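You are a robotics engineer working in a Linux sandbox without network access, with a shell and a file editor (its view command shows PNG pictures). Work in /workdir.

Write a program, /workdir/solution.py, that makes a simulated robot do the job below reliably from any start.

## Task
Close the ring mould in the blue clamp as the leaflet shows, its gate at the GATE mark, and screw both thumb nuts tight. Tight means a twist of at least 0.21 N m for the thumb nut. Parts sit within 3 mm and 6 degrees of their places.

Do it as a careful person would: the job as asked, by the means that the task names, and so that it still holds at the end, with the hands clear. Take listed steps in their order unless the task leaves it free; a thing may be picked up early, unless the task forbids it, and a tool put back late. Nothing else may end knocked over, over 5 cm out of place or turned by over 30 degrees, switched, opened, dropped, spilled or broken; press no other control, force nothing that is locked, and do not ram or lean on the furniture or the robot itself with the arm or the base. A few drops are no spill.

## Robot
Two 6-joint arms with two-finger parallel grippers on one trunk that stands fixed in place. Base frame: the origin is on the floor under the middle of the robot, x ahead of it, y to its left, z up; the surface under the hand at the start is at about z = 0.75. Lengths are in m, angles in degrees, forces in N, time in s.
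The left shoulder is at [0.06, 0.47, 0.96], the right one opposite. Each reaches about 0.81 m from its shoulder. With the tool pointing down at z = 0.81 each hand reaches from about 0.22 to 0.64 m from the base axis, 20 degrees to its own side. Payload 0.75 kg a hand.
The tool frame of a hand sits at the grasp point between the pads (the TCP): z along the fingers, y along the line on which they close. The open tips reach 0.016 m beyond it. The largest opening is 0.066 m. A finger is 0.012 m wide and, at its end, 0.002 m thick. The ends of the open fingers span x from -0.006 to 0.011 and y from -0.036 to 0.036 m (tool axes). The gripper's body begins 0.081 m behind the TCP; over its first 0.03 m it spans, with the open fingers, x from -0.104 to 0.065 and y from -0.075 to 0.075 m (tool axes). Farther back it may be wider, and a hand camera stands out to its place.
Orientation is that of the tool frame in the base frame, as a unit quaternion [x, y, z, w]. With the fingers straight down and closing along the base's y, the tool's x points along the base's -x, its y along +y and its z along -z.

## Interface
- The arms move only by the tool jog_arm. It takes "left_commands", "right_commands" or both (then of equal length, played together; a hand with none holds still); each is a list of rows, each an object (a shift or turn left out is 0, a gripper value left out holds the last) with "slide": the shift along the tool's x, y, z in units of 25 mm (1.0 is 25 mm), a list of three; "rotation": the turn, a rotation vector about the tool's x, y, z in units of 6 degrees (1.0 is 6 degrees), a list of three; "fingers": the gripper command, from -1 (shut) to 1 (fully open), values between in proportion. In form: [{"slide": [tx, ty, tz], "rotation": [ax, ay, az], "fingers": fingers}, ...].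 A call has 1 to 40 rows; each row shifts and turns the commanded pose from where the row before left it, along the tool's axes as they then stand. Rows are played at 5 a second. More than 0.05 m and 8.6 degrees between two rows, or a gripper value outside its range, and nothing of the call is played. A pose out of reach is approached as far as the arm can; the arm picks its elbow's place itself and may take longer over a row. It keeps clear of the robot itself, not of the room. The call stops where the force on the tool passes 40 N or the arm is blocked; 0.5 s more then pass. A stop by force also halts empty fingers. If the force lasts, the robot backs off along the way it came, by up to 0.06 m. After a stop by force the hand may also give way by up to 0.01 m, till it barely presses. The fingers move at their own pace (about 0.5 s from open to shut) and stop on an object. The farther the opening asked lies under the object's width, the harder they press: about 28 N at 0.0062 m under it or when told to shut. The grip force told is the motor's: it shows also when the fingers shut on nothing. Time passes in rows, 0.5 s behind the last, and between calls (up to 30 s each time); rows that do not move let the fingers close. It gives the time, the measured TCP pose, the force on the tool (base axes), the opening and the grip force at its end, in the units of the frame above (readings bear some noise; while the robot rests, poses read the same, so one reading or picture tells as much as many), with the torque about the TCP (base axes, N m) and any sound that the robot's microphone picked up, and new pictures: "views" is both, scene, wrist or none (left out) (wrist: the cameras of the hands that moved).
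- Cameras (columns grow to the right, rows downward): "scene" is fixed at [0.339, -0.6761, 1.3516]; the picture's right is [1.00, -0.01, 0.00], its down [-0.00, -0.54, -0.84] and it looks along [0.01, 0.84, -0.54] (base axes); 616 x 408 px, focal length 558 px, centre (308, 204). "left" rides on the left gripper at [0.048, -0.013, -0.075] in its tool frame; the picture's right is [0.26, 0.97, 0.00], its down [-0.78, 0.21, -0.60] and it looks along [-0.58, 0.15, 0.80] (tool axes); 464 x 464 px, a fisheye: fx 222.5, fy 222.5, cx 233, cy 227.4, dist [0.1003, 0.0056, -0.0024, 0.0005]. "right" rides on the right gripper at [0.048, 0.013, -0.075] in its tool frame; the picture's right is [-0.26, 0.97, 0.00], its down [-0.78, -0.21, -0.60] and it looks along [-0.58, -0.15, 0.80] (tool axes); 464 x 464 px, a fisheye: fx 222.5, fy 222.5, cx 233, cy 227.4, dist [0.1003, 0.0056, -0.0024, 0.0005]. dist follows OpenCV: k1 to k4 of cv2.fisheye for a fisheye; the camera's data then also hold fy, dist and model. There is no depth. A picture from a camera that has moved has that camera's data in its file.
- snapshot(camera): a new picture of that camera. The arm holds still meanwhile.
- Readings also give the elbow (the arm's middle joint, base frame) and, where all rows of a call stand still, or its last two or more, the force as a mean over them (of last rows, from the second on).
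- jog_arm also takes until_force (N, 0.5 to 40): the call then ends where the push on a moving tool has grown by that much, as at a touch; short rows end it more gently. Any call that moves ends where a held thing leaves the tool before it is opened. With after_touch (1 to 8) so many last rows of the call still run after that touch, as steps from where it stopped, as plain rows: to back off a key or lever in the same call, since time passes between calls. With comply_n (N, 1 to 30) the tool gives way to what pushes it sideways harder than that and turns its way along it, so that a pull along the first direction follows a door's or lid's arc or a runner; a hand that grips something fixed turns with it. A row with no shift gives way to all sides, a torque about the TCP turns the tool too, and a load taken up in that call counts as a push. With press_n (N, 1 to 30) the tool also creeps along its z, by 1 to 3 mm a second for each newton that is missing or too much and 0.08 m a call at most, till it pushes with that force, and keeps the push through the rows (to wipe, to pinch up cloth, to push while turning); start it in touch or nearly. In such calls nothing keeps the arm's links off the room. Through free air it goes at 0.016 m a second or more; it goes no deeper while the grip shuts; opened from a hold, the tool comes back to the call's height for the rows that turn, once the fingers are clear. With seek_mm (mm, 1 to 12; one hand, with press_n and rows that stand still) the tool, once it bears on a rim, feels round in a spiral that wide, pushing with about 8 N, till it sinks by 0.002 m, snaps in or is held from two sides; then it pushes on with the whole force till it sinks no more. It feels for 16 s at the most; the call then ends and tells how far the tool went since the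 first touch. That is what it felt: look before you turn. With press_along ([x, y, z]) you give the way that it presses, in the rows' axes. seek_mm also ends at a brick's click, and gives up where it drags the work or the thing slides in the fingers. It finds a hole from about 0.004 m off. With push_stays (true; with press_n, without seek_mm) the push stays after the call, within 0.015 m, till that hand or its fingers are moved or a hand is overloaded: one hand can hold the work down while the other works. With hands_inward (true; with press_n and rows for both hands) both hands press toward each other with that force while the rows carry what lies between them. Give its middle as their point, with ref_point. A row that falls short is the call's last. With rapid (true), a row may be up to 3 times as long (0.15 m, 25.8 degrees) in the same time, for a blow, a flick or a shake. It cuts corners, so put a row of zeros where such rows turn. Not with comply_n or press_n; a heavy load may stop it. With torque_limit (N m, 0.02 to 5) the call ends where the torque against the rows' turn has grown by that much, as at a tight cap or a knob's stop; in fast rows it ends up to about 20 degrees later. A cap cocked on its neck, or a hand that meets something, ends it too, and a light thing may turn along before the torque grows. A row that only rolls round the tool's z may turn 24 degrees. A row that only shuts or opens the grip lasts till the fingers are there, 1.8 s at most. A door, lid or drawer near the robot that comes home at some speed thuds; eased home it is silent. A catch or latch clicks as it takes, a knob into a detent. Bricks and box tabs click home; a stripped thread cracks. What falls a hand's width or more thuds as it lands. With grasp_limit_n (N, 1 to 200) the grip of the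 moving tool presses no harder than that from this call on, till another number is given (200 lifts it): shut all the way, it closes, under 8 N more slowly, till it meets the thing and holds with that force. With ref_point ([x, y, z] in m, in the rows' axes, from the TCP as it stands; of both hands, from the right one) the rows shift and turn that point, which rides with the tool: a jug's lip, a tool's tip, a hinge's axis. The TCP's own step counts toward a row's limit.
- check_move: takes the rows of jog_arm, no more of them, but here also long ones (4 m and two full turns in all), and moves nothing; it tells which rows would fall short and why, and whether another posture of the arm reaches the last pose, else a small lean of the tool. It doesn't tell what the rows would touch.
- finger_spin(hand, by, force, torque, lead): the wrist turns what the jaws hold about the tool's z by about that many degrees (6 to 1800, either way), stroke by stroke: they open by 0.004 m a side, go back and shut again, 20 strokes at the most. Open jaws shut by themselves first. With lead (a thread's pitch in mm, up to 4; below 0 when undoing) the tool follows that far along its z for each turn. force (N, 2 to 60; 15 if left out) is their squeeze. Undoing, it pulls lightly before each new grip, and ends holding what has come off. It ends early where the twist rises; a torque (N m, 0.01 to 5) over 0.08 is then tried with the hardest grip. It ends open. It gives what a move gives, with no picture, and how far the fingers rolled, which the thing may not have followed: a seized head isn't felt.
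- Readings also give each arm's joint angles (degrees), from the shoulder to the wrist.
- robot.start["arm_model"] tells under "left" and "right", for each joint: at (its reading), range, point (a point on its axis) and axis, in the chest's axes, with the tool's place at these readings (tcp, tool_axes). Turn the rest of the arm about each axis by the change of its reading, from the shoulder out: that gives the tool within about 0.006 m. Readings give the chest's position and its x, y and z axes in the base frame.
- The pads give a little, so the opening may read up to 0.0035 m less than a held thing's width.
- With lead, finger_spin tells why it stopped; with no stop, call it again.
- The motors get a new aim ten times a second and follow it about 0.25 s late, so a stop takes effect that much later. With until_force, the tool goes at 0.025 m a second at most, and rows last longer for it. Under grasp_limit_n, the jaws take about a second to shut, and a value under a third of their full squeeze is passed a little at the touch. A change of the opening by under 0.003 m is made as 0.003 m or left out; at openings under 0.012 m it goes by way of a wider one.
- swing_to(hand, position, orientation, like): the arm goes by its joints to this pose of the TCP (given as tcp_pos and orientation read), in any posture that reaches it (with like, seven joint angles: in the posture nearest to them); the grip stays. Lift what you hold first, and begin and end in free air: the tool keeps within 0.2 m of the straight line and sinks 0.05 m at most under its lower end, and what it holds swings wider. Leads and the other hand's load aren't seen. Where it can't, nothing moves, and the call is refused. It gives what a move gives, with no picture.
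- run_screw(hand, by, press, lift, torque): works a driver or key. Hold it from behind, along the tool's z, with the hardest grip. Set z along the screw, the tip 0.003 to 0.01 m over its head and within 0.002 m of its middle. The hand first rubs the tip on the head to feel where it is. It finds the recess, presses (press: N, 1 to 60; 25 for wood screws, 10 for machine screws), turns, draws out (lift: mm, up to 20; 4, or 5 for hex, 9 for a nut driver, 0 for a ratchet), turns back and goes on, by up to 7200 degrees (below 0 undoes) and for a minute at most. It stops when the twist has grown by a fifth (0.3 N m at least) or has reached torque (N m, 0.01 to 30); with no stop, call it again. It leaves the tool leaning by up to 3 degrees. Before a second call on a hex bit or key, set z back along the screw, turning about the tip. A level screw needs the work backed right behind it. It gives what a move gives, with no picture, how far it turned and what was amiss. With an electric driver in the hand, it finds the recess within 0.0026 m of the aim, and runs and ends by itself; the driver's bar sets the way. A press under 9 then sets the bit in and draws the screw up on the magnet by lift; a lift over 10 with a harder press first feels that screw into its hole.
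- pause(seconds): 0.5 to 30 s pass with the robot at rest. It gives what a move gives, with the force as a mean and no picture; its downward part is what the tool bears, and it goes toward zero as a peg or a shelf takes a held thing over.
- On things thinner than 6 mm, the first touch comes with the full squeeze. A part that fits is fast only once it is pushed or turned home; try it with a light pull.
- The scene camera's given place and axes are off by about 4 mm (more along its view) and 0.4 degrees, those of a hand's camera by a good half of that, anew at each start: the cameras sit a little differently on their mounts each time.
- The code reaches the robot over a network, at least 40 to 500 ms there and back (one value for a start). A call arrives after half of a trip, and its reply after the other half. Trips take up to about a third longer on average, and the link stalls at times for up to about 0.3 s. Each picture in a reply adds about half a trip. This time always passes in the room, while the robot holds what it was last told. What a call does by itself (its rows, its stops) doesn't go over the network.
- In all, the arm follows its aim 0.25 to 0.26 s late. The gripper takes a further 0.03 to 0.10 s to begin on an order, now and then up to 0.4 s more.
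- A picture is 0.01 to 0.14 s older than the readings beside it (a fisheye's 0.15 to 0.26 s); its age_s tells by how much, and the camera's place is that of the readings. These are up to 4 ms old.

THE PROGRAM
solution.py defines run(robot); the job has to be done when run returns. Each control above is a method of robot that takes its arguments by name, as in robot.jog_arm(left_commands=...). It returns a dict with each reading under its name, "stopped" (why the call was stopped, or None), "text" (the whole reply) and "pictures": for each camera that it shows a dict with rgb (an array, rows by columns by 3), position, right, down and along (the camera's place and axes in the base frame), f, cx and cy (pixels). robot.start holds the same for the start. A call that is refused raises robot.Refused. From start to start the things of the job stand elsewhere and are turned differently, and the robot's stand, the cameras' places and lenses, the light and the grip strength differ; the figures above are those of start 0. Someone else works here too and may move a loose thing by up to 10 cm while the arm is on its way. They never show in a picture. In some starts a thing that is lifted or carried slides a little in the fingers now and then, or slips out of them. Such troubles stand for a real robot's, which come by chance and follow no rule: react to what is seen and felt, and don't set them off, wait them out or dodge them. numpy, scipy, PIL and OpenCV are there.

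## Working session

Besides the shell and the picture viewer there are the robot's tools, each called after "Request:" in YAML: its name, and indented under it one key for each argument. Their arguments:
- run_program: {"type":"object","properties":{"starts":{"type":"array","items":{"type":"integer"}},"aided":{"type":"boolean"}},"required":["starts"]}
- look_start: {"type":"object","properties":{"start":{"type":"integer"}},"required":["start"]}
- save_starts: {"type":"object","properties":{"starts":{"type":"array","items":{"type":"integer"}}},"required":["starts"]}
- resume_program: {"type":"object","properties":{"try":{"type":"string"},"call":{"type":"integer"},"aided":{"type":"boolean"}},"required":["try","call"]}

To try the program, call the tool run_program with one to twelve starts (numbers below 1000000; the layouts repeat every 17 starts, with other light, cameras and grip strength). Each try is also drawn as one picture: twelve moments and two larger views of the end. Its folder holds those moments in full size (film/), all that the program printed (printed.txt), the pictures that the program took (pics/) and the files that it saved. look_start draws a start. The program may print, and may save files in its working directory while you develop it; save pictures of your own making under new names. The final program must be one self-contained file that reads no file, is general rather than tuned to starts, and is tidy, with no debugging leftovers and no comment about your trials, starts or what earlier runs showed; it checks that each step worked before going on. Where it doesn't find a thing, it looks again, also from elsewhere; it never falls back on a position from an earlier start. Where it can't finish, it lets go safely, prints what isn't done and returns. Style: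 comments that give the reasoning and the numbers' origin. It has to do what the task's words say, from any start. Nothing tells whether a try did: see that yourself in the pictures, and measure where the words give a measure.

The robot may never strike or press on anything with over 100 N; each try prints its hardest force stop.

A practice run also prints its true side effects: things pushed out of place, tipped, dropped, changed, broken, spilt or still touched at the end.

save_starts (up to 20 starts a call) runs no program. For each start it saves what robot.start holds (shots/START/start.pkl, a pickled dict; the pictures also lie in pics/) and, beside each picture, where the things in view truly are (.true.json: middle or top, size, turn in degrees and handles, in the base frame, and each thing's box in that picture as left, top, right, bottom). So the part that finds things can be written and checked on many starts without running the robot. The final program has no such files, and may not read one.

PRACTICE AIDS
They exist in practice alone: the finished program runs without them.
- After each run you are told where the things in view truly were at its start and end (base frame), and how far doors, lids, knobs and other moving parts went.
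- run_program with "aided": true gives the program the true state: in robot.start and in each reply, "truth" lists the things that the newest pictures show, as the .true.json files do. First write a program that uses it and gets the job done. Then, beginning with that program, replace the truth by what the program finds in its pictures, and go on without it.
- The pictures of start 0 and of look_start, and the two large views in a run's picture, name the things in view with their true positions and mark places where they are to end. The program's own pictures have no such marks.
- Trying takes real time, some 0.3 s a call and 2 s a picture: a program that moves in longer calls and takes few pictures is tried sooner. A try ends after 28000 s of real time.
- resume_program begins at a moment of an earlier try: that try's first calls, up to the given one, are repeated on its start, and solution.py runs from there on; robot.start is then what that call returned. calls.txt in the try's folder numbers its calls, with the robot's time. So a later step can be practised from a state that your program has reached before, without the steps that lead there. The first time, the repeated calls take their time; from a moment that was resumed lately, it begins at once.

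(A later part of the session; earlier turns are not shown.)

```bash
cd /workdir; wc -l dev/src/*; cat dev/src/00* dev/src/10_geometry.py dev/src/20_parts.py 2>/dev/null
```

```text
  175 dev/src/10_geometry.py
   89 dev/src/20_parts.py
  228 dev/src/30_vision.py
  184 dev/src/40_arm.py
  163 dev/src/50_plan.py
  412 dev/src/60_job.py
  211 dev/src/70_steps.py
 1462 total
"""Close the ring mould in its clamp and tighten both thumb nuts."""
import itertools
from types import SimpleNamespace

import cv2
import numpy as np
from numpy.linalg import inv, norm
from scipy.optimize import least_squares
from scipy.spatial import ConvexHull, cKDTree
from scipy.spatial.transform import Rotation

MM = 1e-3
DEG = np.pi / 180
TABLE = 0.75
X, Y, Z = np.eye(3)


class Trouble(Exception):
    """A step did not work; the text says what was seen or felt."""


# ---------------------------------------------------------------- poses

def frame(position=(0, 0, 0), rotation=(0, 0, 0)):
    """A 4 x 4 pose from a position and a rotation vector or matrix."""
    pose = np.eye(4)
    rotation = np.asarray(rotation, float)
    pose[:3, :3] = rotation if rotation.ndim == 2 else cv2.Rodrigues(rotation)[0]
    pose[:3, 3] = position
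    return pose


def turn(axis, angle):
    return frame(rotation=axis * angle)


def carry(pose, points):
    return np.asarray(points) @ pose[:3, :3].T + pose[:3, 3]


def rotvec(pose):
    return Rotation.from_matrix(pose[:3, :3]).as_rotvec()


def raised(pose, height):
    return frame(Z * height) @ pose


def yaw_of(pose):
    return np.arctan2(pose[1, 0], pose[0, 0])


def level(pose):
    """The same place and heading, without any tilt."""
    return frame(pose[:3, 3], Z * yaw_of(pose))


def tilt_of(pose):
    return np.arccos(min(pose[2, 2], 1.0))


def apart(a, b):
    """Horizontal distance between two poses."""
    return norm((a - b)[:2, 3])


def ring(count):
    angle = (np.arange(count) + 0.5) * 2 * np.pi / count
    return np.c_[np.cos(angle), np.sin(angle), 0 * angle]


def between(a, b, step):
    count = max(2, int(norm(b - a) / step))
    return a + (np.arange(count)[:, None] + 0.5) / count * (b - a)


# ---------------------------------------------------------------- shapes
# Sizes are given in mm. edges() yields what an eye sees of a shape, as
# (points, direction along the edge, direction into the shape, is silhouette).

class Box:
    def __init__(self, length, width, z0, z1):
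        self.low = np.array([-length / 2, -width / 2, z0]) * MM
        self.high = np.array([length / 2, width / 2, z1]) * MM
        self.top = z1 * MM

    def edges(self, eye, step):
        ends = self.low, self.high
        for a, i, j in itertools.product(range(3), (0, 1), (0, 1)):
            b, c = (a + 1) % 3, (a + 2) % 3
            faces = [(eye[k] - ends[e][k]) * (2 * e - 1) > 0 for k, e in ((b, i), (c, j))]
            if any(faces):
                line = np.array(ends)
                line[:, b], line[:, c] = ends[i][b], ends[j][c]
                inward = np.zeros(3)
                inward[b], inward[c] = 1 - 2 * i, 1 - 2 * j
                yield between(*line, step), np.eye(3)[a], inward, not all(faces)

    def hides(self, eye, points, skin):
        """Which points lie behind the shape, once it is shrunk by `skin`."""
        ray = points - eye
        ray[abs(ray) < 1e-9] = 1e-9
        t = np.stack([(self.low + skin - eye) / ray, (self.high - skin - eye) / ray])
        enter, leave = t.min(0).max(1), t.max(0).min(1)
        return (enter < leave) & (enter < 1) & (leave > 0)

    def outside(self, points):
        """Distance from the footprint, below 0 within it."""
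        over = abs(points[..., :2]) - self.high[:2]
        return norm(np.maximum(over, 0), axis=-1) + np.minimum(over.max(-1), 0)

    def surface(self):
        axes = [np.linspace(a, b, 2 + int((b - a) / (5 * MM))) for a, b in zip(self.low, self.high)]
        return np.array(list(itertools.product(axes[0], axes[1], axes[2][[0, -1]])))


class Rod:
    def __init__(self, diameter, z0, z1, x=0, y=0, chamfer=0):
        self.radius, self.chamfer, self.top = diameter / 2 * MM, chamfer * MM, z1 * MM
        self.ends = np.array([z0 + chamfer, z1 - chamfer]) * MM  # of the straight flank
        self.centre = np.array([x, y, 0]) * MM

    def edges(self, eye, step):
        out = ring(max(12, int(2 * np.pi * self.radius / step)))
        eye = eye - self.centre
        near = out @ eye > self.radius
        for z, side in zip(self.ends, (-1, 1)):
            face = (eye[2] - z) * side > self.chamfer
            # On the near side of a chamfer only the edge of the end face stands out; on the far side both blur into one.
            cut = self.chamfer * face
            for arc, cut, silhouette in ((out[near], cut, not face or cut > 0), (out[~near & face], cut / 2, True)):
                yield self.centre + (self.radius - cut) * arc + (z + side * cut) * Z, np.cross(Z, arc), -arc - side * Z, silhouette
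        if norm(eye[:2]) > 1.05 * self.radius:
            for side in (-1, 1):
                angle = np.arctan2(eye[1], eye[0]) + side * np.arccos(self.radius / norm(eye[:2]))
                flank = np.array([np.cos(angle), np.sin(angle), 0])
                yield self.centre + self.radius * flank + between(*np.outer(self.ends, Z), step), Z, -flank, True

    def hides(self, eye, points, skin):
        ray, eye = points - eye, eye - self.centre
        ray[abs(ray) < 1e-9] = 1e-9
        a, b = (ray[:, :2] ** 2).sum(1), ray[:, :2] @ eye[:2]
        root = np.sqrt(np.maximum(b * b - a * (eye[:2] @ eye[:2] - (self.radius - skin) ** 2), 0))
        t = (self.ends + [skin, -skin] - eye[2])[:, None] / ray[:, 2]
        enter, leave = np.maximum((-b - root) / a, t.min(0)), np.minimum((root - b) / a, t.max(0))
        return (enter < leave) & (enter < 1) & (leave > 0)

    def outside(self, points):
        return norm((points - self.centre)[..., :2], axis=-1) - self.radius

    def surface(self):
        heights = np.linspace(*self.ends, 2 + int(np.ptp(self.ends) / (8 * MM)))
        return np.vstack([self.centre + self.radius * ring(12) + z * Z for z in heights])


class Rim:
    """The mouth of a hole in an upper face."""

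    def __init__(self, diameter, z, x=0, y=0):
        self.radius, self.centre = diameter / 2 * MM, np.array([x, y, z]) * MM

    def edges(self, eye, step):
        if eye[2] > self.centre[2]:
            out = ring(max(12, int(2 * np.pi * self.radius / step)))
            yield self.centre + self.radius * out, np.cross(Z, out), out, False


class Line:
    """A straight stretch of silhouette, with a point on its solid side."""

    def __init__(self, a, b, inside):
        self.a, self.b, self.inside = a, b, inside

    def edges(self, eye, step):
        yield between(self.a, self.b, step), self.b - self.a, self.inside - self.a, True


# ---------------------------------------------------------------- the things
# All sizes were measured on the parts, in pictures rectified with a calibrated camera.
# A part's origin is the middle of its underside; the gate end of the clamp and halves is -y.

class Part:
    def __init__(self, name, solids, lines=(), hue=None, turns=1, mark=(), pinch=0):
        self.name, self.solids, self.lines, self.hue = name, list(solids), list(lines), hue
        self.turns = turns  # how many headings look alike
        self.mark = np.array(mark, float) * MM  # spots (x, y) that stand out on its face and tell the gate end
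        self.pinch = pinch * MM  # the height of the fingertips over the underside, when it is held
        self.pose = None  # in the base frame, while it is known
        self.floor = TABLE  # the height of its underside, while it rests
        self.base = None  # the part that it rests on, and goes along with
        self.turned = 0  # how far a nut has been screwed on
        if solids:
            self.round = isinstance(solids[0], Rod)
            self.clouds = [solid.surface() for solid in solids]
            self.height = solids[0].top
            self.footprint = np.unique(self.clouds[0] * [1, 1, 0], axis=0)
            self.radius = norm(self.clouds[0][:, :2], axis=1).max()
            self.width = 2 * (self.radius if self.round else solids[0].high[:2].min())


ROUND = 24
STUDS = (-55, 55)
PIN_HOLES = (-14, -25), (14, -25)
CORE_HOLE = 0, 12
REST_HEIGHT = 12 * MM  # of the two bars that the plate lies on at first


def make_parts():
    def twice(*args, **more):
        return [Part(*args, **more), Part(*args, **more)]

    pegs = [Rod(6, 14, 21, i * x, j * y) for x, y in ((27.5, 29.5), (19, 40)) for i in (-1, 1) for j in (-1, 1)]
    return SimpleNamespace(
        clamp=Part("clamp", [Box(140, 110, 0, 14)] + [Rod(8, 14, 76, x) for x in STUDS] + pegs, hue="blue",
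                   mark=list(itertools.product(range(-11, 12), (-50, -48.5, -47)))),
        pink=Part("pink half", [Box(48.4, 73.4, 0, 16)],
                  [Rim(8.5, 16, *hole) for hole in PIN_HOLES] + [Rim(24.3, 16, *CORE_HOLE)], "pink",
                  mark=PIN_HOLES, pinch=8),
        yellow=Part("yellow half", [Box(48.4, 73.4, 0, 16)], hue="yellow", mark=[(0, -24), (-1, -22), (1, -22)], pinch=6),
        plate=Part("pressure plate", [Box(140, 48, 0, 8)], [Rim(9.3, 8, x) for x in STUDS], "steel", 2,
                   mark=[(x, 0) for x in STUDS], pinch=2.5),
        board=Part("fittings board", [Box(120, 130, 0, 12)], hue="wood", turns=2),
        core=Part("brass core", [Rod(18, 0, 20, chamfer=1.3)], hue="brass", turns=ROUND, pinch=13),
        pins=twice("locating pin", [Rod(8, 0, 20, chamfer=1)], hue="steel", turns=ROUND, pinch=13),
        spacers=twice("spacer", [Rod(20, 0, 10)], [Rim(9.4, 10)], "black", ROUND, pinch=3.5),
        nuts=twice("thumb nut", [Rod(30, 6, 16, chamfer=0.3), Rod(16, 0, 6)], [Rim(8.6, 16)], "brass", ROUND, pinch=8))


# One finger, in tool axes (mm), y counted outward from its pad; triangulated from the hand cameras.
TIP_FRONT, TIP_BACK = np.array([8.04, 0.22, 16.38]) * MM, np.array([-1.38, 0.06, 16.07]) * MM
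HEEL, KNUCKLE = np.array([-24.46, 6.49, -48.22]) * MM, np.array([19.63, 24.35, -37.82]) * MM
TIP_THICKNESS = 2.43 * MM * Y
TIPS = np.array([3.3, 0, 16.2]) * MM  # midway between the ends of the two pads
FINGER = [np.array([TIP_FRONT, TIP_BACK, TIP_FRONT + TIP_THICKNESS, TIP_BACK + TIP_THICKNESS,
                    HEEL, KNUCKLE, HEEL + 19 * MM * Y, KNUCKLE - 19 * MM * Y]),
          np.array([(17.3 + 9.4 * c, y, -48.5 + 9.4 * s) for c, s, _ in ring(12) for y in (6.5, 28.3)]) * MM,
          np.array(list(itertools.product((-24, 20), (6.5, 30), (-50, -81)))) * MM]
FINGER_PLANES = [ConvexHull(hull).equations for hull in FINGER]
BODY = np.array(list(itertools.product((-104, 65), (-75, 75), (-81, -140)))) * MM  # from the task's figures
FULL_OPENING = 66 * MM
PAD_GIVE = 1.5 * MM  # how much less than a hard thing's width the opening reads


def on_finger(points, side, opening):
    return (points + opening / 2 * Y) * [1, side, 1]


def behind_fingers(eye, points, opening):
    """Which points (in the tool) a finger hides from the eye."""
    hidden = np.zeros(len(points), bool)
    for side, planes in itertools.product((-1, 1), FINGER_PLANES):
        start, end = ((p * [1, side, 1] - opening / 2 * Y) @ planes[:, :3].T + planes[:, 3] for p in (eye, points))
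        t = start / (start - end + 1e-12)
        hidden |= np.where(end < start, t, 0).max(1) < np.where(end > start, t, 1).min(1).clip(max=1)
    return hidden


def finger_edges(opening):
    """The stretches of both fingers' outline that stand out against the table."""
    stretches = ((TIP_FRONT, TIP_BACK, 0.2, 0.8), (TIP_BACK, HEEL, 0.05, 0.9),
                 (TIP_FRONT + TIP_THICKNESS, KNUCKLE, 0.05, 0.7))
    inside = np.array([4, 8, -20]) * MM
    return Part("fingers", [], [Line(*on_finger(np.array([a + s * (b - a), a + t * (b - a), inside]), side, opening))
                                for side in (-1, 1) for a, b, s, t in stretches], "black")
```

```bash
cd /workdir; cat dev/src/30_vision.py
```

```text
# ---------------------------------------------------------------- seeing

class View:
    """A picture of a hand camera; `eye` is the camera's pose, `mount` its pose in the tool."""

    def __init__(self, picture, tool, mount, opening, held=None):
        self.picture, self.tool, self.opening, self.held, self.hues = picture, tool, opening, held, {}
        self.set_mount(mount)
        # The grey table fills most of every picture and serves as the white point.
        rgb = picture["rgb"].astype(np.float32)
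        soft = cv2.GaussianBlur(rgb, (0, 0), 1)
        grey = (self.free > 0) & (np.ptp(soft, axis=2) < 0.25 * soft.max(2)) & (soft.max(2) > 50)
        self.rgb = rgb / np.median(soft[grey] if grey.any() else soft[self.free > 0], axis=0)
        r, g, b = np.moveaxis(self.rgb, 2, 0)
        self.tones = np.dstack([(r + g + b) / 3, r - g, (r + g) / 2 - b])

    def set_mount(self, mount):
        """Place the camera, and mask the fingers and the dark rim of the fisheye."""
        self.mount, self.eye = mount, self.tool @ mount
        row, column = np.indices(self.picture["rgb"].shape[:2])
        free = ((np.hypot(column - self.picture["cx"], row - self.picture["cy"]) < 255) & (row < 400)).astype(np.uint8)
        self.lens_area = free.copy()
        share = np.linspace(0, 1, 7)[:, None, None, None]
        for side, hull in itertools.product((-1, 1), FINGER):
            filled = (hull[:, None] * share + hull[None] * (1 - share)).reshape(-1, 3)
            pixels = self.project(carry(self.tool, on_finger(filled, side, self.opening)))
            cv2.fillConvexPoly(free, cv2.convexHull(np.round(pixels).astype(np.int32)), 0)
        self.free = cv2.erode(free, np.ones((5, 5), np.uint8), borderValue=0)

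    def project(self, points):
        picture, p = self.picture, carry(inv(self.eye), points)
        off_axis = np.hypot(p[..., 0], p[..., 1]) + 1e-12
        angle = np.arctan2(off_axis, p[..., 2])
        scale = angle * np.polyval([*picture["dist"][::-1], 1], np.minimum(angle, 1.6) ** 2) / off_axis
        # The camera's data count from the pixels' corners, arrays from their middles.
        return p[..., :2] * scale[..., None] * [picture["f"], picture["fy"]] + [picture["cx"] - 0.5, picture["cy"] - 0.5]

    def hue(self, name):
        """How much each pixel looks like that material, from 0 to 1."""
        if not self.hues:
            soft = cv2.GaussianBlur(self.rgb, (0, 0), 0.8)
            r, g, b = np.moveaxis(soft / (soft.sum(2, keepdims=True) + 0.1), 2, 0)
            light = soft.mean(2)
            self.hues = {"blue": ramp(b - r, 0.05, 0.15),
                         "pink": ramp(r - g, 0.05, 0.11) * ramp(b - g, -0.05, -0.01),
                         "yellow": ramp(g - b, 0.12, 0.2),
                         "brass": ramp(g - b, 0.06, 0.12),
                         "wood": ramp(g - b, 0.03, 0.07) * ramp(r - b, 0.04, 0.1),
                         "steel": ramp(np.ptp([r, g, b], axis=0), 0.14, 0.07) * ramp(light, 0.3, 0.5),
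                         "black": ramp(light, 0.95, 0.55)}
        return self.hues[name]


def ramp(value, none, full):
    return np.clip((value - none) / (full - none), 0, 1)


def sample(image, pixels, mode=cv2.INTER_LINEAR):
    flat = pixels.ndim == 2
    pixels = (pixels[None] if flat else pixels).astype(np.float32)
    values = cv2.remap(image, pixels[..., 0], pixels[..., 1], mode)
    return values[0] if flat else values


def outline(view, part, pose, others):
    """Points on the part's visible edges: in space, in the picture, and their outward normals there."""
    eye = carry(inv(pose), view.eye[:3, 3])
    step = 2.5 * norm(eye) / view.picture["f"]
    edges = [edge for shape in part.solids[:1] + part.lines for edge in shape.edges(eye, step)]
    local, along, inward = (np.vstack([np.broadcast_to(e[k], e[0].shape) for e in edges]) for k in range(3))
    number = np.concatenate([np.full(len(e[0]), i) for i, e in enumerate(edges)])
    silhouette = np.array([e[3] for e in edges])[number]
    points = carry(pose, local)
    pixels = view.project(points)
    free = view.lens_area if part is view.held or not part.solids else view.free
    seen = sample(free, pixels, cv2.INTER_NEAREST) > 0
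    if part is view.held:
        seen &= ~behind_fingers(view.mount[:3, 3], carry(inv(view.tool), points), view.opening)
    share = seen[silhouette].mean()
    # A thing doesn't hide its own edges, nor what rests on it where the two poses are a little off.
    for other, its_pose, skin in [(part, pose, 0.2 * MM)] + [(o, o.pose, 1.2 * MM) for o in others if o is not part]:
        if apart(its_pose, pose) < 0.2:
            back = inv(its_pose)
            for solid in other.solids:
                seen &= ~solid.hides(carry(back, view.eye[:3, 3]), carry(back, points), skin)
    normals = (view.project(carry(pose, local + along * 1e-4)) - pixels) @ [[0, 1], [-1, 0]]
    normals /= norm(normals, axis=1, keepdims=True) + 1e-12
    normals[((view.project(carry(pose, local + inward * 1e-4)) - pixels) * normals).sum(1) > 0] *= -1
    o = SimpleNamespace(points=points[seen], pixels=pixels[seen], normals=normals[seen], free=free,
                        silhouette=silhouette[seen], share=share, sharp=np.ones(seen.sum(), bool))
    # Two parallel edges less than 3 px apart blur into one, which lies at neither.
    i, j = cKDTree(o.pixels).query_pairs(4, output_type="ndarray").T
    merged = ((number[seen][i] != number[seen][j]) & (o.silhouette[i] | o.silhouette[j])
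              & (abs((o.normals[i] * o.normals[j]).sum(1)) > 0.7)
              & (abs(((o.pixels[i] - o.pixels[j]) * o.normals[i]).sum(1)) < 3)
              & (norm(o.points[i] - o.points[j], axis=1) > 2 * step))
    o.sharp[i[merged]] = o.sharp[j[merged]] = False
    return o


def find_edges(view, o, reach, hue):
    """All edges within `reach` px along each outline point's normal: their offsets, and a merit of 0 to 1."""
    offsets = np.arange(-reach - 1.5, reach + 1.51, 0.5)
    pixels = o.pixels[:, None] + o.normals[:, None] * offsets[:, None]
    along = (o.normals @ [[0, 1], [-1, 0]])[:, None]
    profile = sum(sample(view.tones, pixels + k * along, cv2.INTER_CUBIC) for k in (-1, 0, 1)) / 3
    contrast = norm(profile[:, 4:] - profile[:, :-4], axis=2)
    before, here, after = contrast[:, :-2], contrast[:, 1:-1], contrast[:, 2:]
    peak = (here >= before) & (here > after) & (sample(o.free, pixels[:, 3:-3], cv2.INTER_NEAREST) > 0)
    shift = np.clip(0.25 * (before - after) / np.minimum(before - 2 * here + after, -1e-6), -0.25, 0.25)
    merit = peak * ramp(here, 0.04, 0.2)  # grain alone makes contrasts of up to 0.04
    if hue not in ("steel", "brass"):  # bare metal mirrors what is around it; other colours end at the silhouette
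        inside, outside = (sample(view.hue(hue), pixels[:, 3:-3] + k * o.normals[:, None]) for k in (-2, 2.5))
        merit *= np.where(o.silhouette[:, None], 0.08 + 0.92 * ramp(inside - outside, 0, 0.6), 1)
    return offsets[3:-3] + shift, merit


def moved(pose, pivot, change):
    """`pose` after a shift and turn given in the axes of `pivot`, about its origin."""
    return pivot @ frame(change[:3], change[3:]) @ inv(pivot) @ pose


def slopes(view, o, pivot):
    """How far each outline point moves along its normal (px) for each of the six changes."""
    shift = np.stack([((view.project(o.points + axis * 1e-5) - o.pixels) * o.normals).sum(1) / 1e-5
                      for axis in pivot[:3, :3].T], 1)
    return np.c_[shift, np.cross(carry(inv(pivot), o.points), shift)]


def fit(sights, pose, pivot, doubt, others, reaches):
    """Fit a part's edges to pictures; `sights` are (view, part) pairs that share the pose.

    `doubt` holds the prior's standard deviations (3 in mm, 3 in degrees) in the axes of `pivot`.
    Edges are sought within each of `reaches` (px) in turn. The result has the pose, its
    information matrix, the `share` of the silhouette that is in the picture, the part of that which
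    has an edge within a pixel (`match`), and a `score` over all edges to rank fits by.
    """
    change = np.zeros(6)
    prior = np.diag(1 / (np.array(doubt) * np.repeat([MM, DEG], 3)) ** 2)
    for reach in reaches:
        outlines = [(view, part, outline(view, part, moved(pose, pivot, change), others)) for view, part in sights]
        if min(len(o.points) for _, _, o in outlines) < 6:
            return SimpleNamespace(pose=pose, share=0, match=0, score=0)
        slope, offset, merit, silhouette, sharp = map(np.concatenate, zip(*[
            (slopes(view, o, pivot), *find_edges(view, o, reach, part.hue), o.silhouette, o.sharp)
            for view, part, o in outlines]))
        step = np.zeros(6)
        for scale in reach * np.array([1, 0.7, 0.5, 0.5, 0.35, 0.35]):  # stray edges lose their say by degrees
            miss = offset - (slope @ step)[:, None]
            trust = merit / (1 + (miss / scale) ** 2) ** 2 * (silhouette | (reach < 4))[:, None]
            # An edge is good to half a pixel, two that have merged to a pixel and a half.
            trust /= np.maximum(trust.sum(1, keepdims=True), 1) * np.where(sharp, 0.5, 1.5)[:, None] ** 2
            information = slope.T @ (slope * trust.sum(1)[:, None])
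            step = np.linalg.solve(information + prior, slope.T @ (trust * offset).sum(1) - prior @ change)
        change = change + step
    close = ((merit > 0.05) & (abs(miss) < np.where(sharp, 1, 2)[:, None])).any(1)
    return SimpleNamespace(pose=moved(pose, pivot, change), change=change, information=information,
                           share=outlines[0][2].share, match=(close & silhouette).sum() / max(silhouette.sum(), 1),
                           score=(np.sqrt(merit) / (1 + (miss / 0.7) ** 2)).max(1).mean())


def best_fit(view, part, guesses, doubt, others, pivot=None):
    """The best of a wide and a narrow fit from each guess: the wide one may slip onto a stronger edge nearby."""
    return max((fit([(view, part)], pose, pose if pivot is None else pivot, doubt, others, reaches)
                for pose in guesses for reaches in ((3, 2, 2) if part.round else (7, 5, 4, 3, 2, 2), (2, 2))),
               key=lambda found: found.score)


def edge_field(image, faint):
    """Edge directions as doubled angles (complex), of length 1 where the contrast is well over `faint`."""
    slope = cv2.Sobel(image, cv2.CV_32F, 1, 0) / 8 + 1j * cv2.Sobel(image, cv2.CV_32F, 0, 1) / 8
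    return (slope ** 2).sum(2) / ((abs(slope) ** 2).sum(2) + faint ** 2)


def search(view, part, floor, centre, radius, yaw=None, count=3):
    """The likeliest poses of an upright part whose underside is at height `floor`, best first.

    The picture is mapped onto the plane of the part's upper face. There the face has its true
    size and form, and is found by correlation with its outline and its colour.
    """
    cell = 1 * MM if part.round else 2 * MM
    def grid(half):
        steps = np.arange(-int(half / cell), int(half / cell) + 1) * cell
        return np.dstack([*np.meshgrid(steps, steps), np.zeros((len(steps),) * 2)])

    def correlate(image, kernel):
        return cv2.filter2D(image.astype(np.float32), -1, kernel.astype(np.float32), borderType=cv2.BORDER_CONSTANT)

    plane = grid(radius + part.radius + 4 * cell)
    pixels = view.project(plane + [centre[0], centre[1], floor + part.height])
    seen = sample(view.free, pixels, cv2.INTER_NEAREST)
    field = edge_field(sample(view.tones, pixels), 0.03) * cv2.erode(seen, np.ones((3, 3), np.uint8))
    colour = sample(view.hue(part.hue), pixels) * seen
    yaws = [yaw or 0] if part.round else np.arange(0, 180, 3) * DEG if yaw is None else yaw + np.arange(-8, 9, 2) * DEG
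    scores = []
    for angle in yaws:
        distance = part.solids[0].outside(carry(turn(Z, -angle), grid(part.radius + 3 * cell)))
        rows, columns = np.gradient(distance, cell)
        border = np.exp(-0.5 * (distance / (0.8 * cell)) ** 2)
        border, face = border / border.sum(), (distance < 0) / (distance < 0).sum()
        normal = (columns + 1j * rows) ** 2 * border
        edges = correlate(field.real, normal.real) + correlate(field.imag, normal.imag)
        scores.append(edges / np.maximum(correlate(seen, border), 0.6)
                      * correlate(colour, face) / np.maximum(correlate(seen, face), 0.5))
    best, heading = np.max(scores, 0) * (norm(plane, axis=2) <= radius), np.argmax(scores, 0)
    found = []
    for _ in range(count):
        at = np.unravel_index(best.argmax(), best.shape)
        found.append((best[at], frame(plane[at] + [centre[0], centre[1], floor], Z * yaws[heading[at]])))
        best[norm(plane - plane[at], axis=2) < max(part.radius / 3, 5 * MM)] = 0
    return found


def read_mark(view, part, pose):
    """The pose with the part's mark at the right end, and whether the mark is plain to see."""
    def light(spots, pose):
        pixels = view.project(carry(pose, np.c_[spots, np.full(len(spots), part.height)]))
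        seen = sample(view.free, pixels, cv2.INTER_NEAREST) > 0
        return np.log(sample(view.tones, pixels)[seen, 0] + 0.05) if seen.mean() > 0.6 else np.array([np.nan])

    if not len(part.mark):
        return pose, True
    face = np.median(light(part.solids[0].surface()[:, :2] * 0.9, pose))
    other = pose @ turn(Z, np.pi)
    here, there = (abs(light(part.mark, way).mean() - face) for way in (pose, other))
    return pose if here >= there else other, (abs(here - there) if part.turns == 1 else here) > 0.15
```

```bash
cd /workdir; cat dev/src/40_arm.py dev/src/50_plan.py
```

```text
# ---------------------------------------------------------------- the arms
# Joints: waist, shoulder, elbow, forearm roll, wrist pitch, wrist roll; all 0 with the arm stretched upward.

JOINT_AXES = Z, Y, Y, Z, Y, Z
# The arm model's ranges with a reserve; the elbow also keeps off its straight position.
LOWEST = np.array([-160, -60, 14, -120, 15, -165]) * DEG
HIGHEST = np.array([160, 79, 150, 120, 120, 165]) * DEG
# How far a motor's aim leads its joint while that slides, from the lag in either direction.
FRICTION = np.array([0.2, 0.75, 0.38, 0.02, 0.04, 0.1]) * DEG
STIFFNESS = np.array([80, 80, 80, 20, 20, 20])  # N m per radian, from lag against force reading


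class Arm:
    """One arm. Poses are those of the true tool: the readings, corrected by an offset for each joint."""

    def __init__(self, robot, side):
        self.robot, self.side = robot, side
        model = robot.start["arm_model"][side]
        point = np.array(model["point"])
        self.shoulder = point[1] + robot.start["chest position"]
        self.links = norm(point[3] - point[1]), norm(point[5] - point[3]), norm(model["tcp"] - point[5])
        self.offset, self.calibrated = np.zeros(6), False
        self.bias = np.zeros(6)  # the lead of the aims that a load takes up
        self.held = self.grip = None  # the part in the fingers, and its pose in the tool
        self.read(robot.start)
        self.aim = self.joints.copy()
        picture = robot.start["pictures"][side]
        axes = Rotation.from_matrix(np.c_[picture["right"], picture["down"], picture["along"]]).as_matrix()
        self.mount = inv(self.tool) @ frame(picture["position"], axes)

    def forward(self, joints, jacobian=False):
        pose, axes, origins = frame(self.shoulder), [], []
        upper, lower, hand = self.links
        for angle, axis, length in zip(joints, JOINT_AXES, (0, upper, lower, 0, hand, 0)):
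            axes.append(pose[:3, :3] @ axis)
            origins.append(pose[:3, 3])
            pose = pose @ turn(axis, angle) @ frame(Z * length)
        return np.cross(axes, pose[:3, 3] - np.array(origins)).T if jacobian else pose

    def inverse(self, pose):
        """Joint angles with the elbow up; the elbow is straight where the pose is out of reach."""
        upper, lower, hand = self.links
        wrist = pose[:3, 3] - hand * pose[:3, 2] - self.shoulder
        waist = np.arctan2(wrist[1], wrist[0])
        elbow = np.arccos(np.clip((wrist @ wrist - upper ** 2 - lower ** 2) / (2 * upper * lower), -1, 1))
        shoulder = np.arccos(wrist[2] / norm(wrist)) - np.arctan2(lower * np.sin(elbow), upper + lower * np.cos(elbow))
        r = turn(Y, -shoulder - elbow) @ turn(Z, -waist) @ pose
        return np.array([waist, shoulder, elbow, np.arctan2(r[1, 2], r[0, 2]),
                         np.arccos(np.clip(r[2, 2], -1, 1)), np.arctan2(r[2, 1], -r[2, 0])])

    def joints_for(self, tool):
        return self.inverse(tool) - self.offset

    def reserve(self, tool):
        """The least angle that any joint has left to its limit at this pose."""
        joints = self.joints_for(tool)
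        return np.minimum(joints - LOWEST, HIGHEST - joints).min()

    def read(self, reply):
        self.reply = reply
        self.opening = reply[self.side + "_opening"]
        self.joints = self.inverse(frame(reply[self.side + "_tcp_pos"],
                                         Rotation.from_quat(reply[self.side + "_orientation"]).as_matrix()))
        self.tool = self.forward(self.joints + self.offset)
        if self.held:
            self.held.pose = self.tool @ self.grip

    def jog(self, rows, **options):
        self.read(self.robot.jog_arm(**{self.side + "_commands": rows}, **options))
        stopped = self.reply["stopped"]
        if stopped or "out of reach" in self.reply["text"]:
            self.aim = self.joints.copy()  # the robot has dropped the pose it was told
        if self.held and self.opening < self.held.width - 5 * MM:
            part, self.held = self.held, None
            raise Trouble(f"the {part.name} has left the fingers")
        if stopped:
            raise Trouble(f"the {self.side} arm was stopped: {stopped}")

    def play(self, aims):
        """Send the motors through these aims, a row for each unless that is over a row's limits."""
        rows, last = [], self.aim
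        for aim in aims:
            step = inv(self.forward(last)) @ self.forward(aim)
            count = int(max(norm(step[:3, 3]) / 0.04, norm(rotvec(step)) / (7.5 * DEG))) + 1
            poses = [self.forward(joints) for joints in np.linspace(last, aim, count + 1)]
            for a, b in zip(poses, poses[1:]):
                step = inv(a) @ b
                rows.append({"slide": (step[:3, 3] / 0.025).tolist(), "rotation": (rotvec(step) / (6 * DEG)).tolist()})
            last = aim
        self.aim = last
        for first in range(0, len(rows), 40):
            self.jog(rows[first:first + 40])

    def follow(self, path, force=None):
        """Lead the joints along `path`, each aim ahead by its friction; `force` is to act on the work.

        In free air (no force given) any lag beyond the friction is put down to the load.
        """
        start = self.joints
        push = 0 if force is None else self.forward(start, True).T @ force / STIFFNESS
        leads = np.clip(5 * np.diff([start, *path], axis=0), -FRICTION, FRICTION)
        aims = list(path + leads + self.bias + push)
        if len(aims) == 1:
            # The robot passes over changes of under 1.5 mm, so a small one goes by way of
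            # a detour that stays within the shoulder's friction and moves nothing.
            aims.insert(0, aims[0] - np.eye(6)[1] * np.copysign(0.5 * DEG, leads[0, 1]))
        self.play(aims)
        if force is None:
            # Each move ends with a scatter of some 0.2 degrees, so short ones only count in part.
            travel, lag = self.joints - start, self.aim - self.joints - self.bias
            friction = np.clip(lag + 5 * travel * (travel * leads[-1] > 0), -FRICTION, FRICTION)
            self.bias += (0.35 + 0.5 * ramp(abs(travel).max(), 0, 15 * DEG)) * (lag - friction)

    def swing(self, tool):
        """Go by the joints, starting and ending gently."""
        goal = self.joints_for(tool)
        length = max(norm((tool - self.tool)[:3, 3]) / 0.025, abs(goal - self.joints).max() / (5 * DEG))
        share = (1 - np.cos(np.linspace(0, np.pi, int(length) + 3)[1:, None])) / 2
        self.follow(self.joints + share * (goal - self.joints))

    def line(self, tool, step=8 * MM, force=None):
        """Go straight to a pose whose orientation is about the present one."""
        if norm(rotvec(tool @ inv(self.tool))) > 12 * DEG or self.reserve(tool) < -2 * DEG:
            raise Trouble(f"the {self.side} arm can't go straight to where it is needed")
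        shift = (self.tool - tool)[:3, 3]
        left = np.linspace(1, 0, int(norm(shift) / step) + 2)[1:]
        self.follow([self.joints_for(frame(share * shift) @ tool) for share in left], force)

    def steer(self, tool, force=None):
        """Go to a pose nearby, leaning the hand about its load to take up the last 1.5 mm.

        The wrist has next to no friction and does that better than the arm's joints can.
        """
        wrist, pivot = -Z * self.links[2], carry(tool, self.point())
        gap = (carry(self.tool, wrist) - carry(tool, wrist)) * [1, 1, 0]
        gap *= min(1, 1.5 * MM / (norm(gap) + 1e-9)) * (norm(gap) < 4 * MM)
        lever = carry(tool, wrist) - pivot
        self.line(frame(pivot, np.cross(lever, gap) / (lever @ lever)) @ frame(-pivot) @ tool, force=force)

    def point(self):
        """What is being aimed, in the tool: the held part's underside, or the fingertips."""
        return self.grip[:3, 3] if self.held else TIPS

    def settle(self, tool, across=0.8 * MM, height=1 * MM):
        """Correct the pose until it is right within these bounds; tell whether it is."""
        for _ in range(8):
            error = carry(tool, self.point()) - carry(self.tool, self.point())
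            if norm(error[:2]) < across and abs(error[2]) < height and norm(rotvec(tool @ inv(self.tool))) < 1 * DEG:
                return True
            self.steer(tool)
        return False

    def roll(self, angle, step=23 * DEG, **options):
        """Turn the wrist alone; gives how far it went."""
        before, count = self.joints[5], int(abs(angle) / step) + 1
        self.aim = self.aim + np.eye(6)[5] * angle
        self.jog([{"rotation": [0, 0, angle / count / (6 * DEG)]}] * count, **options)
        return self.joints[5] - before

    def twist(self):
        """The torque with which the work resists a forward roll; the wrist's friction adds up to 0.1 N m."""
        return -self.tool[:3, 2] @ self.reply[self.side + "_torque"]

    def relax(self):
        """Take all push off the work."""
        self.play([self.joints + self.bias])

    def fingers(self, opening):
        self.jog([{"fingers": float(np.clip(2 * opening / FULL_OPENING - 1, -1, 1))}, {}])

    def close_on(self, name, width):
        self.relax()
        self.fingers(0)
        self.check_grip(name, width)

    def check_grip(self, name, width):
        if abs(self.opening + PAD_GIVE - width) > 3 * MM:
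            raise Trouble(f"the fingers aren't closed on the {name}")

    def look(self):
        self.jog([{}], views="wrist")
        return View(self.reply["pictures"][self.side], self.tool, self.mount, self.opening, self.held)


# ---------------------------------------------------------------- choosing grasps

DOWN = frame(rotation=np.diag([-1.0, 1.0, -1.0]))  # fingers down; the camera is on the side of -x
BODY_PLANES = ConvexHull(BODY).equations
ROOM_TO_GRASP, ROOM_TO_RELEASE = 12 * MM, 6 * MM  # how much wider than the part the fingers open
LIFT = 0.1  # the highest that a part is carried over the table: 24 mm over the studs


def hand_gaps(tool, opening, obstacles):
    """The gap between the hand and the table, and between the hand and each solid near it."""
    corners = carry(tool, np.vstack([on_finger(np.vstack(FINGER), side, opening) for side in (-1, 1)] + [BODY]))
    gaps = [corners[:, 2].min() - TABLE]
    for part in obstacles:
        if apart(part.pose, tool) < part.radius + 0.17:
            local, to_tool = carry(inv(part.pose), corners), inv(tool) @ part.pose
            for solid, cloud in zip(part.solids, part.clouds):
                gap = np.maximum(solid.outside(local), local[:, 2] - solid.top).min()
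                points = carry(to_tool, cloud)
                folded = np.c_[points[:, 0], abs(points[:, 1]) - opening / 2, points[:, 2]]
                for where, planes in [(points, BODY_PLANES)] + [(folded, planes) for planes in FINGER_PLANES]:
                    gap = min(gap, (where @ planes[:, :3].T + planes[:, 3]).max(1).min())
                gaps.append(gap)
    return np.array(gaps)


def strain(arm, tool, rise):
    """How awkward a pose is for the arm, from which it also has to go up by `rise`; inf if it can't."""
    high = raised(tool, rise)
    if min(arm.reserve(tool), arm.reserve(high)) < 0:
        return np.inf
    joints = arm.joints_for(high)
    return (max(0, 42 * DEG - joints[2]) / (20 * DEG)) ** 2 + 0.1 * (joints[5] / (90 * DEG)) ** 2


def easiest(arm, choices, opening, obstacles, rise):
    """Of (cost, tool pose, anything) choices the cheapest, counting strain and nearness to obstacles."""
    best = (np.inf, None, None)
    rated = [(cost + strain(arm, tool, rise), tool, extra) for cost, tool, extra in choices]
    for cost, tool, extra in sorted(rated, key=lambda choice: choice[0]):
        if cost >= best[0]:
            break
        gaps = hand_gaps(tool, opening, obstacles)
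        cost += 3 * np.exp(-gaps / (2 * MM)).sum() if gaps.min() > -0.5 * MM else np.inf
        if cost < best[0]:
            best = cost, tool, extra
    return best


def likenesses(part, pose):
    return [pose @ turn(Z, 2 * np.pi * k / part.turns) for k in range(part.turns)]


def holds(part, upright):
    """The ways to hold a part, as (cost, pose of the tool in the part).

    Leaning about the line of closing leaves the pads flat on the part, and each 10 degrees
    of it add some 30 mm to the arm's reach.
    """
    if part.round:
        headings, shifts = [0], [0]
    else:
        across = 0 if part.solids[0].high[0] > part.solids[0].high[1] else np.pi / 2
        headings, shifts = across + np.arange(2 // part.turns) * np.pi, (-20, -10, 0, 10, 20)
    for heading, shift, lean in itertools.product(headings, shifts, [0] if upright else range(-20, 41, 10)):
        corner = (TIP_FRONT - TIPS)[0] * abs(np.sin(lean * DEG))
        tips = frame([shift * MM, 0, part.pinch + corner]) @ turn(Y, -lean * DEG) @ DOWN
        yield (lean / 22) ** 2 + (shift / 15) ** 2, turn(Z, heading) @ tips @ frame(-TIPS)


def ways_to_take(part, pose, hold):
    """Choices for easiest(). A box may be taken a little askew: the closing pads set it square."""
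    tips = frame(carry(hold, TIPS))
    across = hold[:3, 1]
    skews = [(0, 0)] if part.turns != 2 else itertools.product((0, -10, 10, -20, 20), (0, -5, 5, -9, 9))
    for (skew, roll), likeness in itertools.product(skews, likenesses(part, pose)):
        askew = turn(Z, skew * DEG) @ turn(np.cross(across, Z), roll * DEG)
        yield (skew / 8) ** 2 + (roll / 4) ** 2, likeness @ tips @ askew @ inv(tips) @ hold, likeness


def plan_move(arm, part, source, goals, obstacles, upright=False):
    """The cheapest way for one arm to take the part from the pose `source` to one of `goals`."""
    best = SimpleNamespace(cost=np.inf)
    for cost, hold in sorted(holds(part, upright), key=lambda way: way[0]):
        if cost >= best.cost:
            break
        taking, tool, likeness = easiest(arm, ways_to_take(part, source, hold), part.width + ROOM_TO_GRASP, obstacles, 0.05)
        if cost + taking < best.cost:
            putting, _, goal = best_way_to_put(arm, part, hold, goals, obstacles)
            if cost + taking + putting < best.cost:
                best = SimpleNamespace(cost=cost + taking + putting, arm=arm, tool=tool, source=likeness, goal=goal)
    return best


def best_way_to_put(arm, part, hold, goals, obstacles):
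    """The result of easiest() for a part that is held so; its last item is the pose that the part gets."""
    choices = [(0, pose @ hold, pose) for goal in goals for pose in likenesses(part, goal)]
    return easiest(arm, choices, part.width + ROOM_TO_RELEASE, obstacles, TABLE + LIFT - goals[0][2, 3])


def viewpoint(arm, target, distance, roll=0, lean=0, sideways=0):
    """A pose that shows `target` in the upper half of the picture, where no finger is; angles in degrees.

    The outward lean is changed as far as the arm needs.
    """
    outward = turn(Z, np.arctan2(*(target - arm.shoulder)[1::-1]))
    in_tool = arm.mount[:3, 3] * [1, 0, 1] + carry(turn(Y, -6 * DEG), distance * Z)
    for more in sorted(range(-30, 80, 3), key=abs):
        attitude = outward @ turn(X, sideways * DEG) @ turn(Y, -(lean + more) * DEG) @ turn(Z, roll * DEG) @ DOWN
        tool = frame(target) @ attitude @ frame(-in_tool)
        if arm.reserve(tool) > 0 and arm.joints_for(tool)[2] > 30 * DEG:
            return tool
    raise Trouble("a place is too far away to be looked at")


# ---------------------------------------------------------------- sliding the clamp

UPRIGHT_REACH = 0.575  # from the shoulder; an upright hand at a nut then still has the elbow bent by 30 degrees
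GYRATION = 0.065  # the clamp's friction torque over its friction force, from how it turns when pulled at a stud
STUD_OPENING = 22 * MM


def overreach(arm, pose):
    """How far the farther stud of a clamp at this pose is beyond an upright hand's reach."""
    return norm((carry(pose, np.outer(STUDS, X) * MM) - arm.shoulder)[:, :2], axis=1).max() - UPRIGHT_REACH


def pulled(pose, stud, way):
    """The clamp's pose after its stud (a point in the clamp) has been drawn along a short `way`."""
    at = carry(pose, stud)
    lever = (at - pose[:3, 3]) * [1, 1, 0]
    return frame(at + way, np.cross(lever, way) / (lever @ lever + GYRATION ** 2)) @ frame(-at) @ pose


def plan_pull(arm, clamp, clutter, obstacles):
    """The pull at a stud that does most to bring both studs within reach, or None if none gains 5 mm.

    The fingers close along the pull, for across it the stud would slip out.
    """
    def room(pose):
        return clutter.query(carry(pose, clamp.footprint))[0].min()

    pulls, margin = [], min(8 * MM, room(clamp.pose) - 1 * MM)
    for x, direction in itertools.product(STUDS, ring(36)):
        stud, pose = np.array([x, 0, 26]) * MM, clamp.pose
        for length in np.arange(5, 100, 5) * MM:
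            pose = pulled(pose, stud, 5 * MM * direction)
            if room(pose) < margin:
                break
            if overreach(arm, pose) < overreach(arm, clamp.pose) - 5 * MM:
                pulls.append((max(overreach(arm, pose), -0.012) + 0.15 * length, stud, direction, length))
    for _, stud, direction, length in sorted(pulls, key=lambda pull: pull[0]):
        tips = frame(carry(clamp.pose, stud), Z * np.arctan2(direction[1], direction[0]))
        choices = []
        for heading, skew, lean, roll in itertools.product((-90, 90), (0, -20, 20), (0, -15, 15), (0, -5, 5)):
            tool = tips @ turn(Z, (heading + skew) * DEG) @ turn(X, roll * DEG) @ turn(Y, lean * DEG) @ DOWN @ frame(-TIPS)
            at_end = strain(arm, frame(direction * length) @ tool, 0.06)
            choices.append(((skew / 20) ** 2 + (lean / 20) ** 2 + (roll / 6) ** 2 + at_end, tool, None))
        cost, tool, _ = easiest(arm, choices, STUD_OPENING, obstacles, 0.06)
        if cost < 6:
            return SimpleNamespace(tool=tool, stud=stud, direction=direction, length=length)
    return None
```

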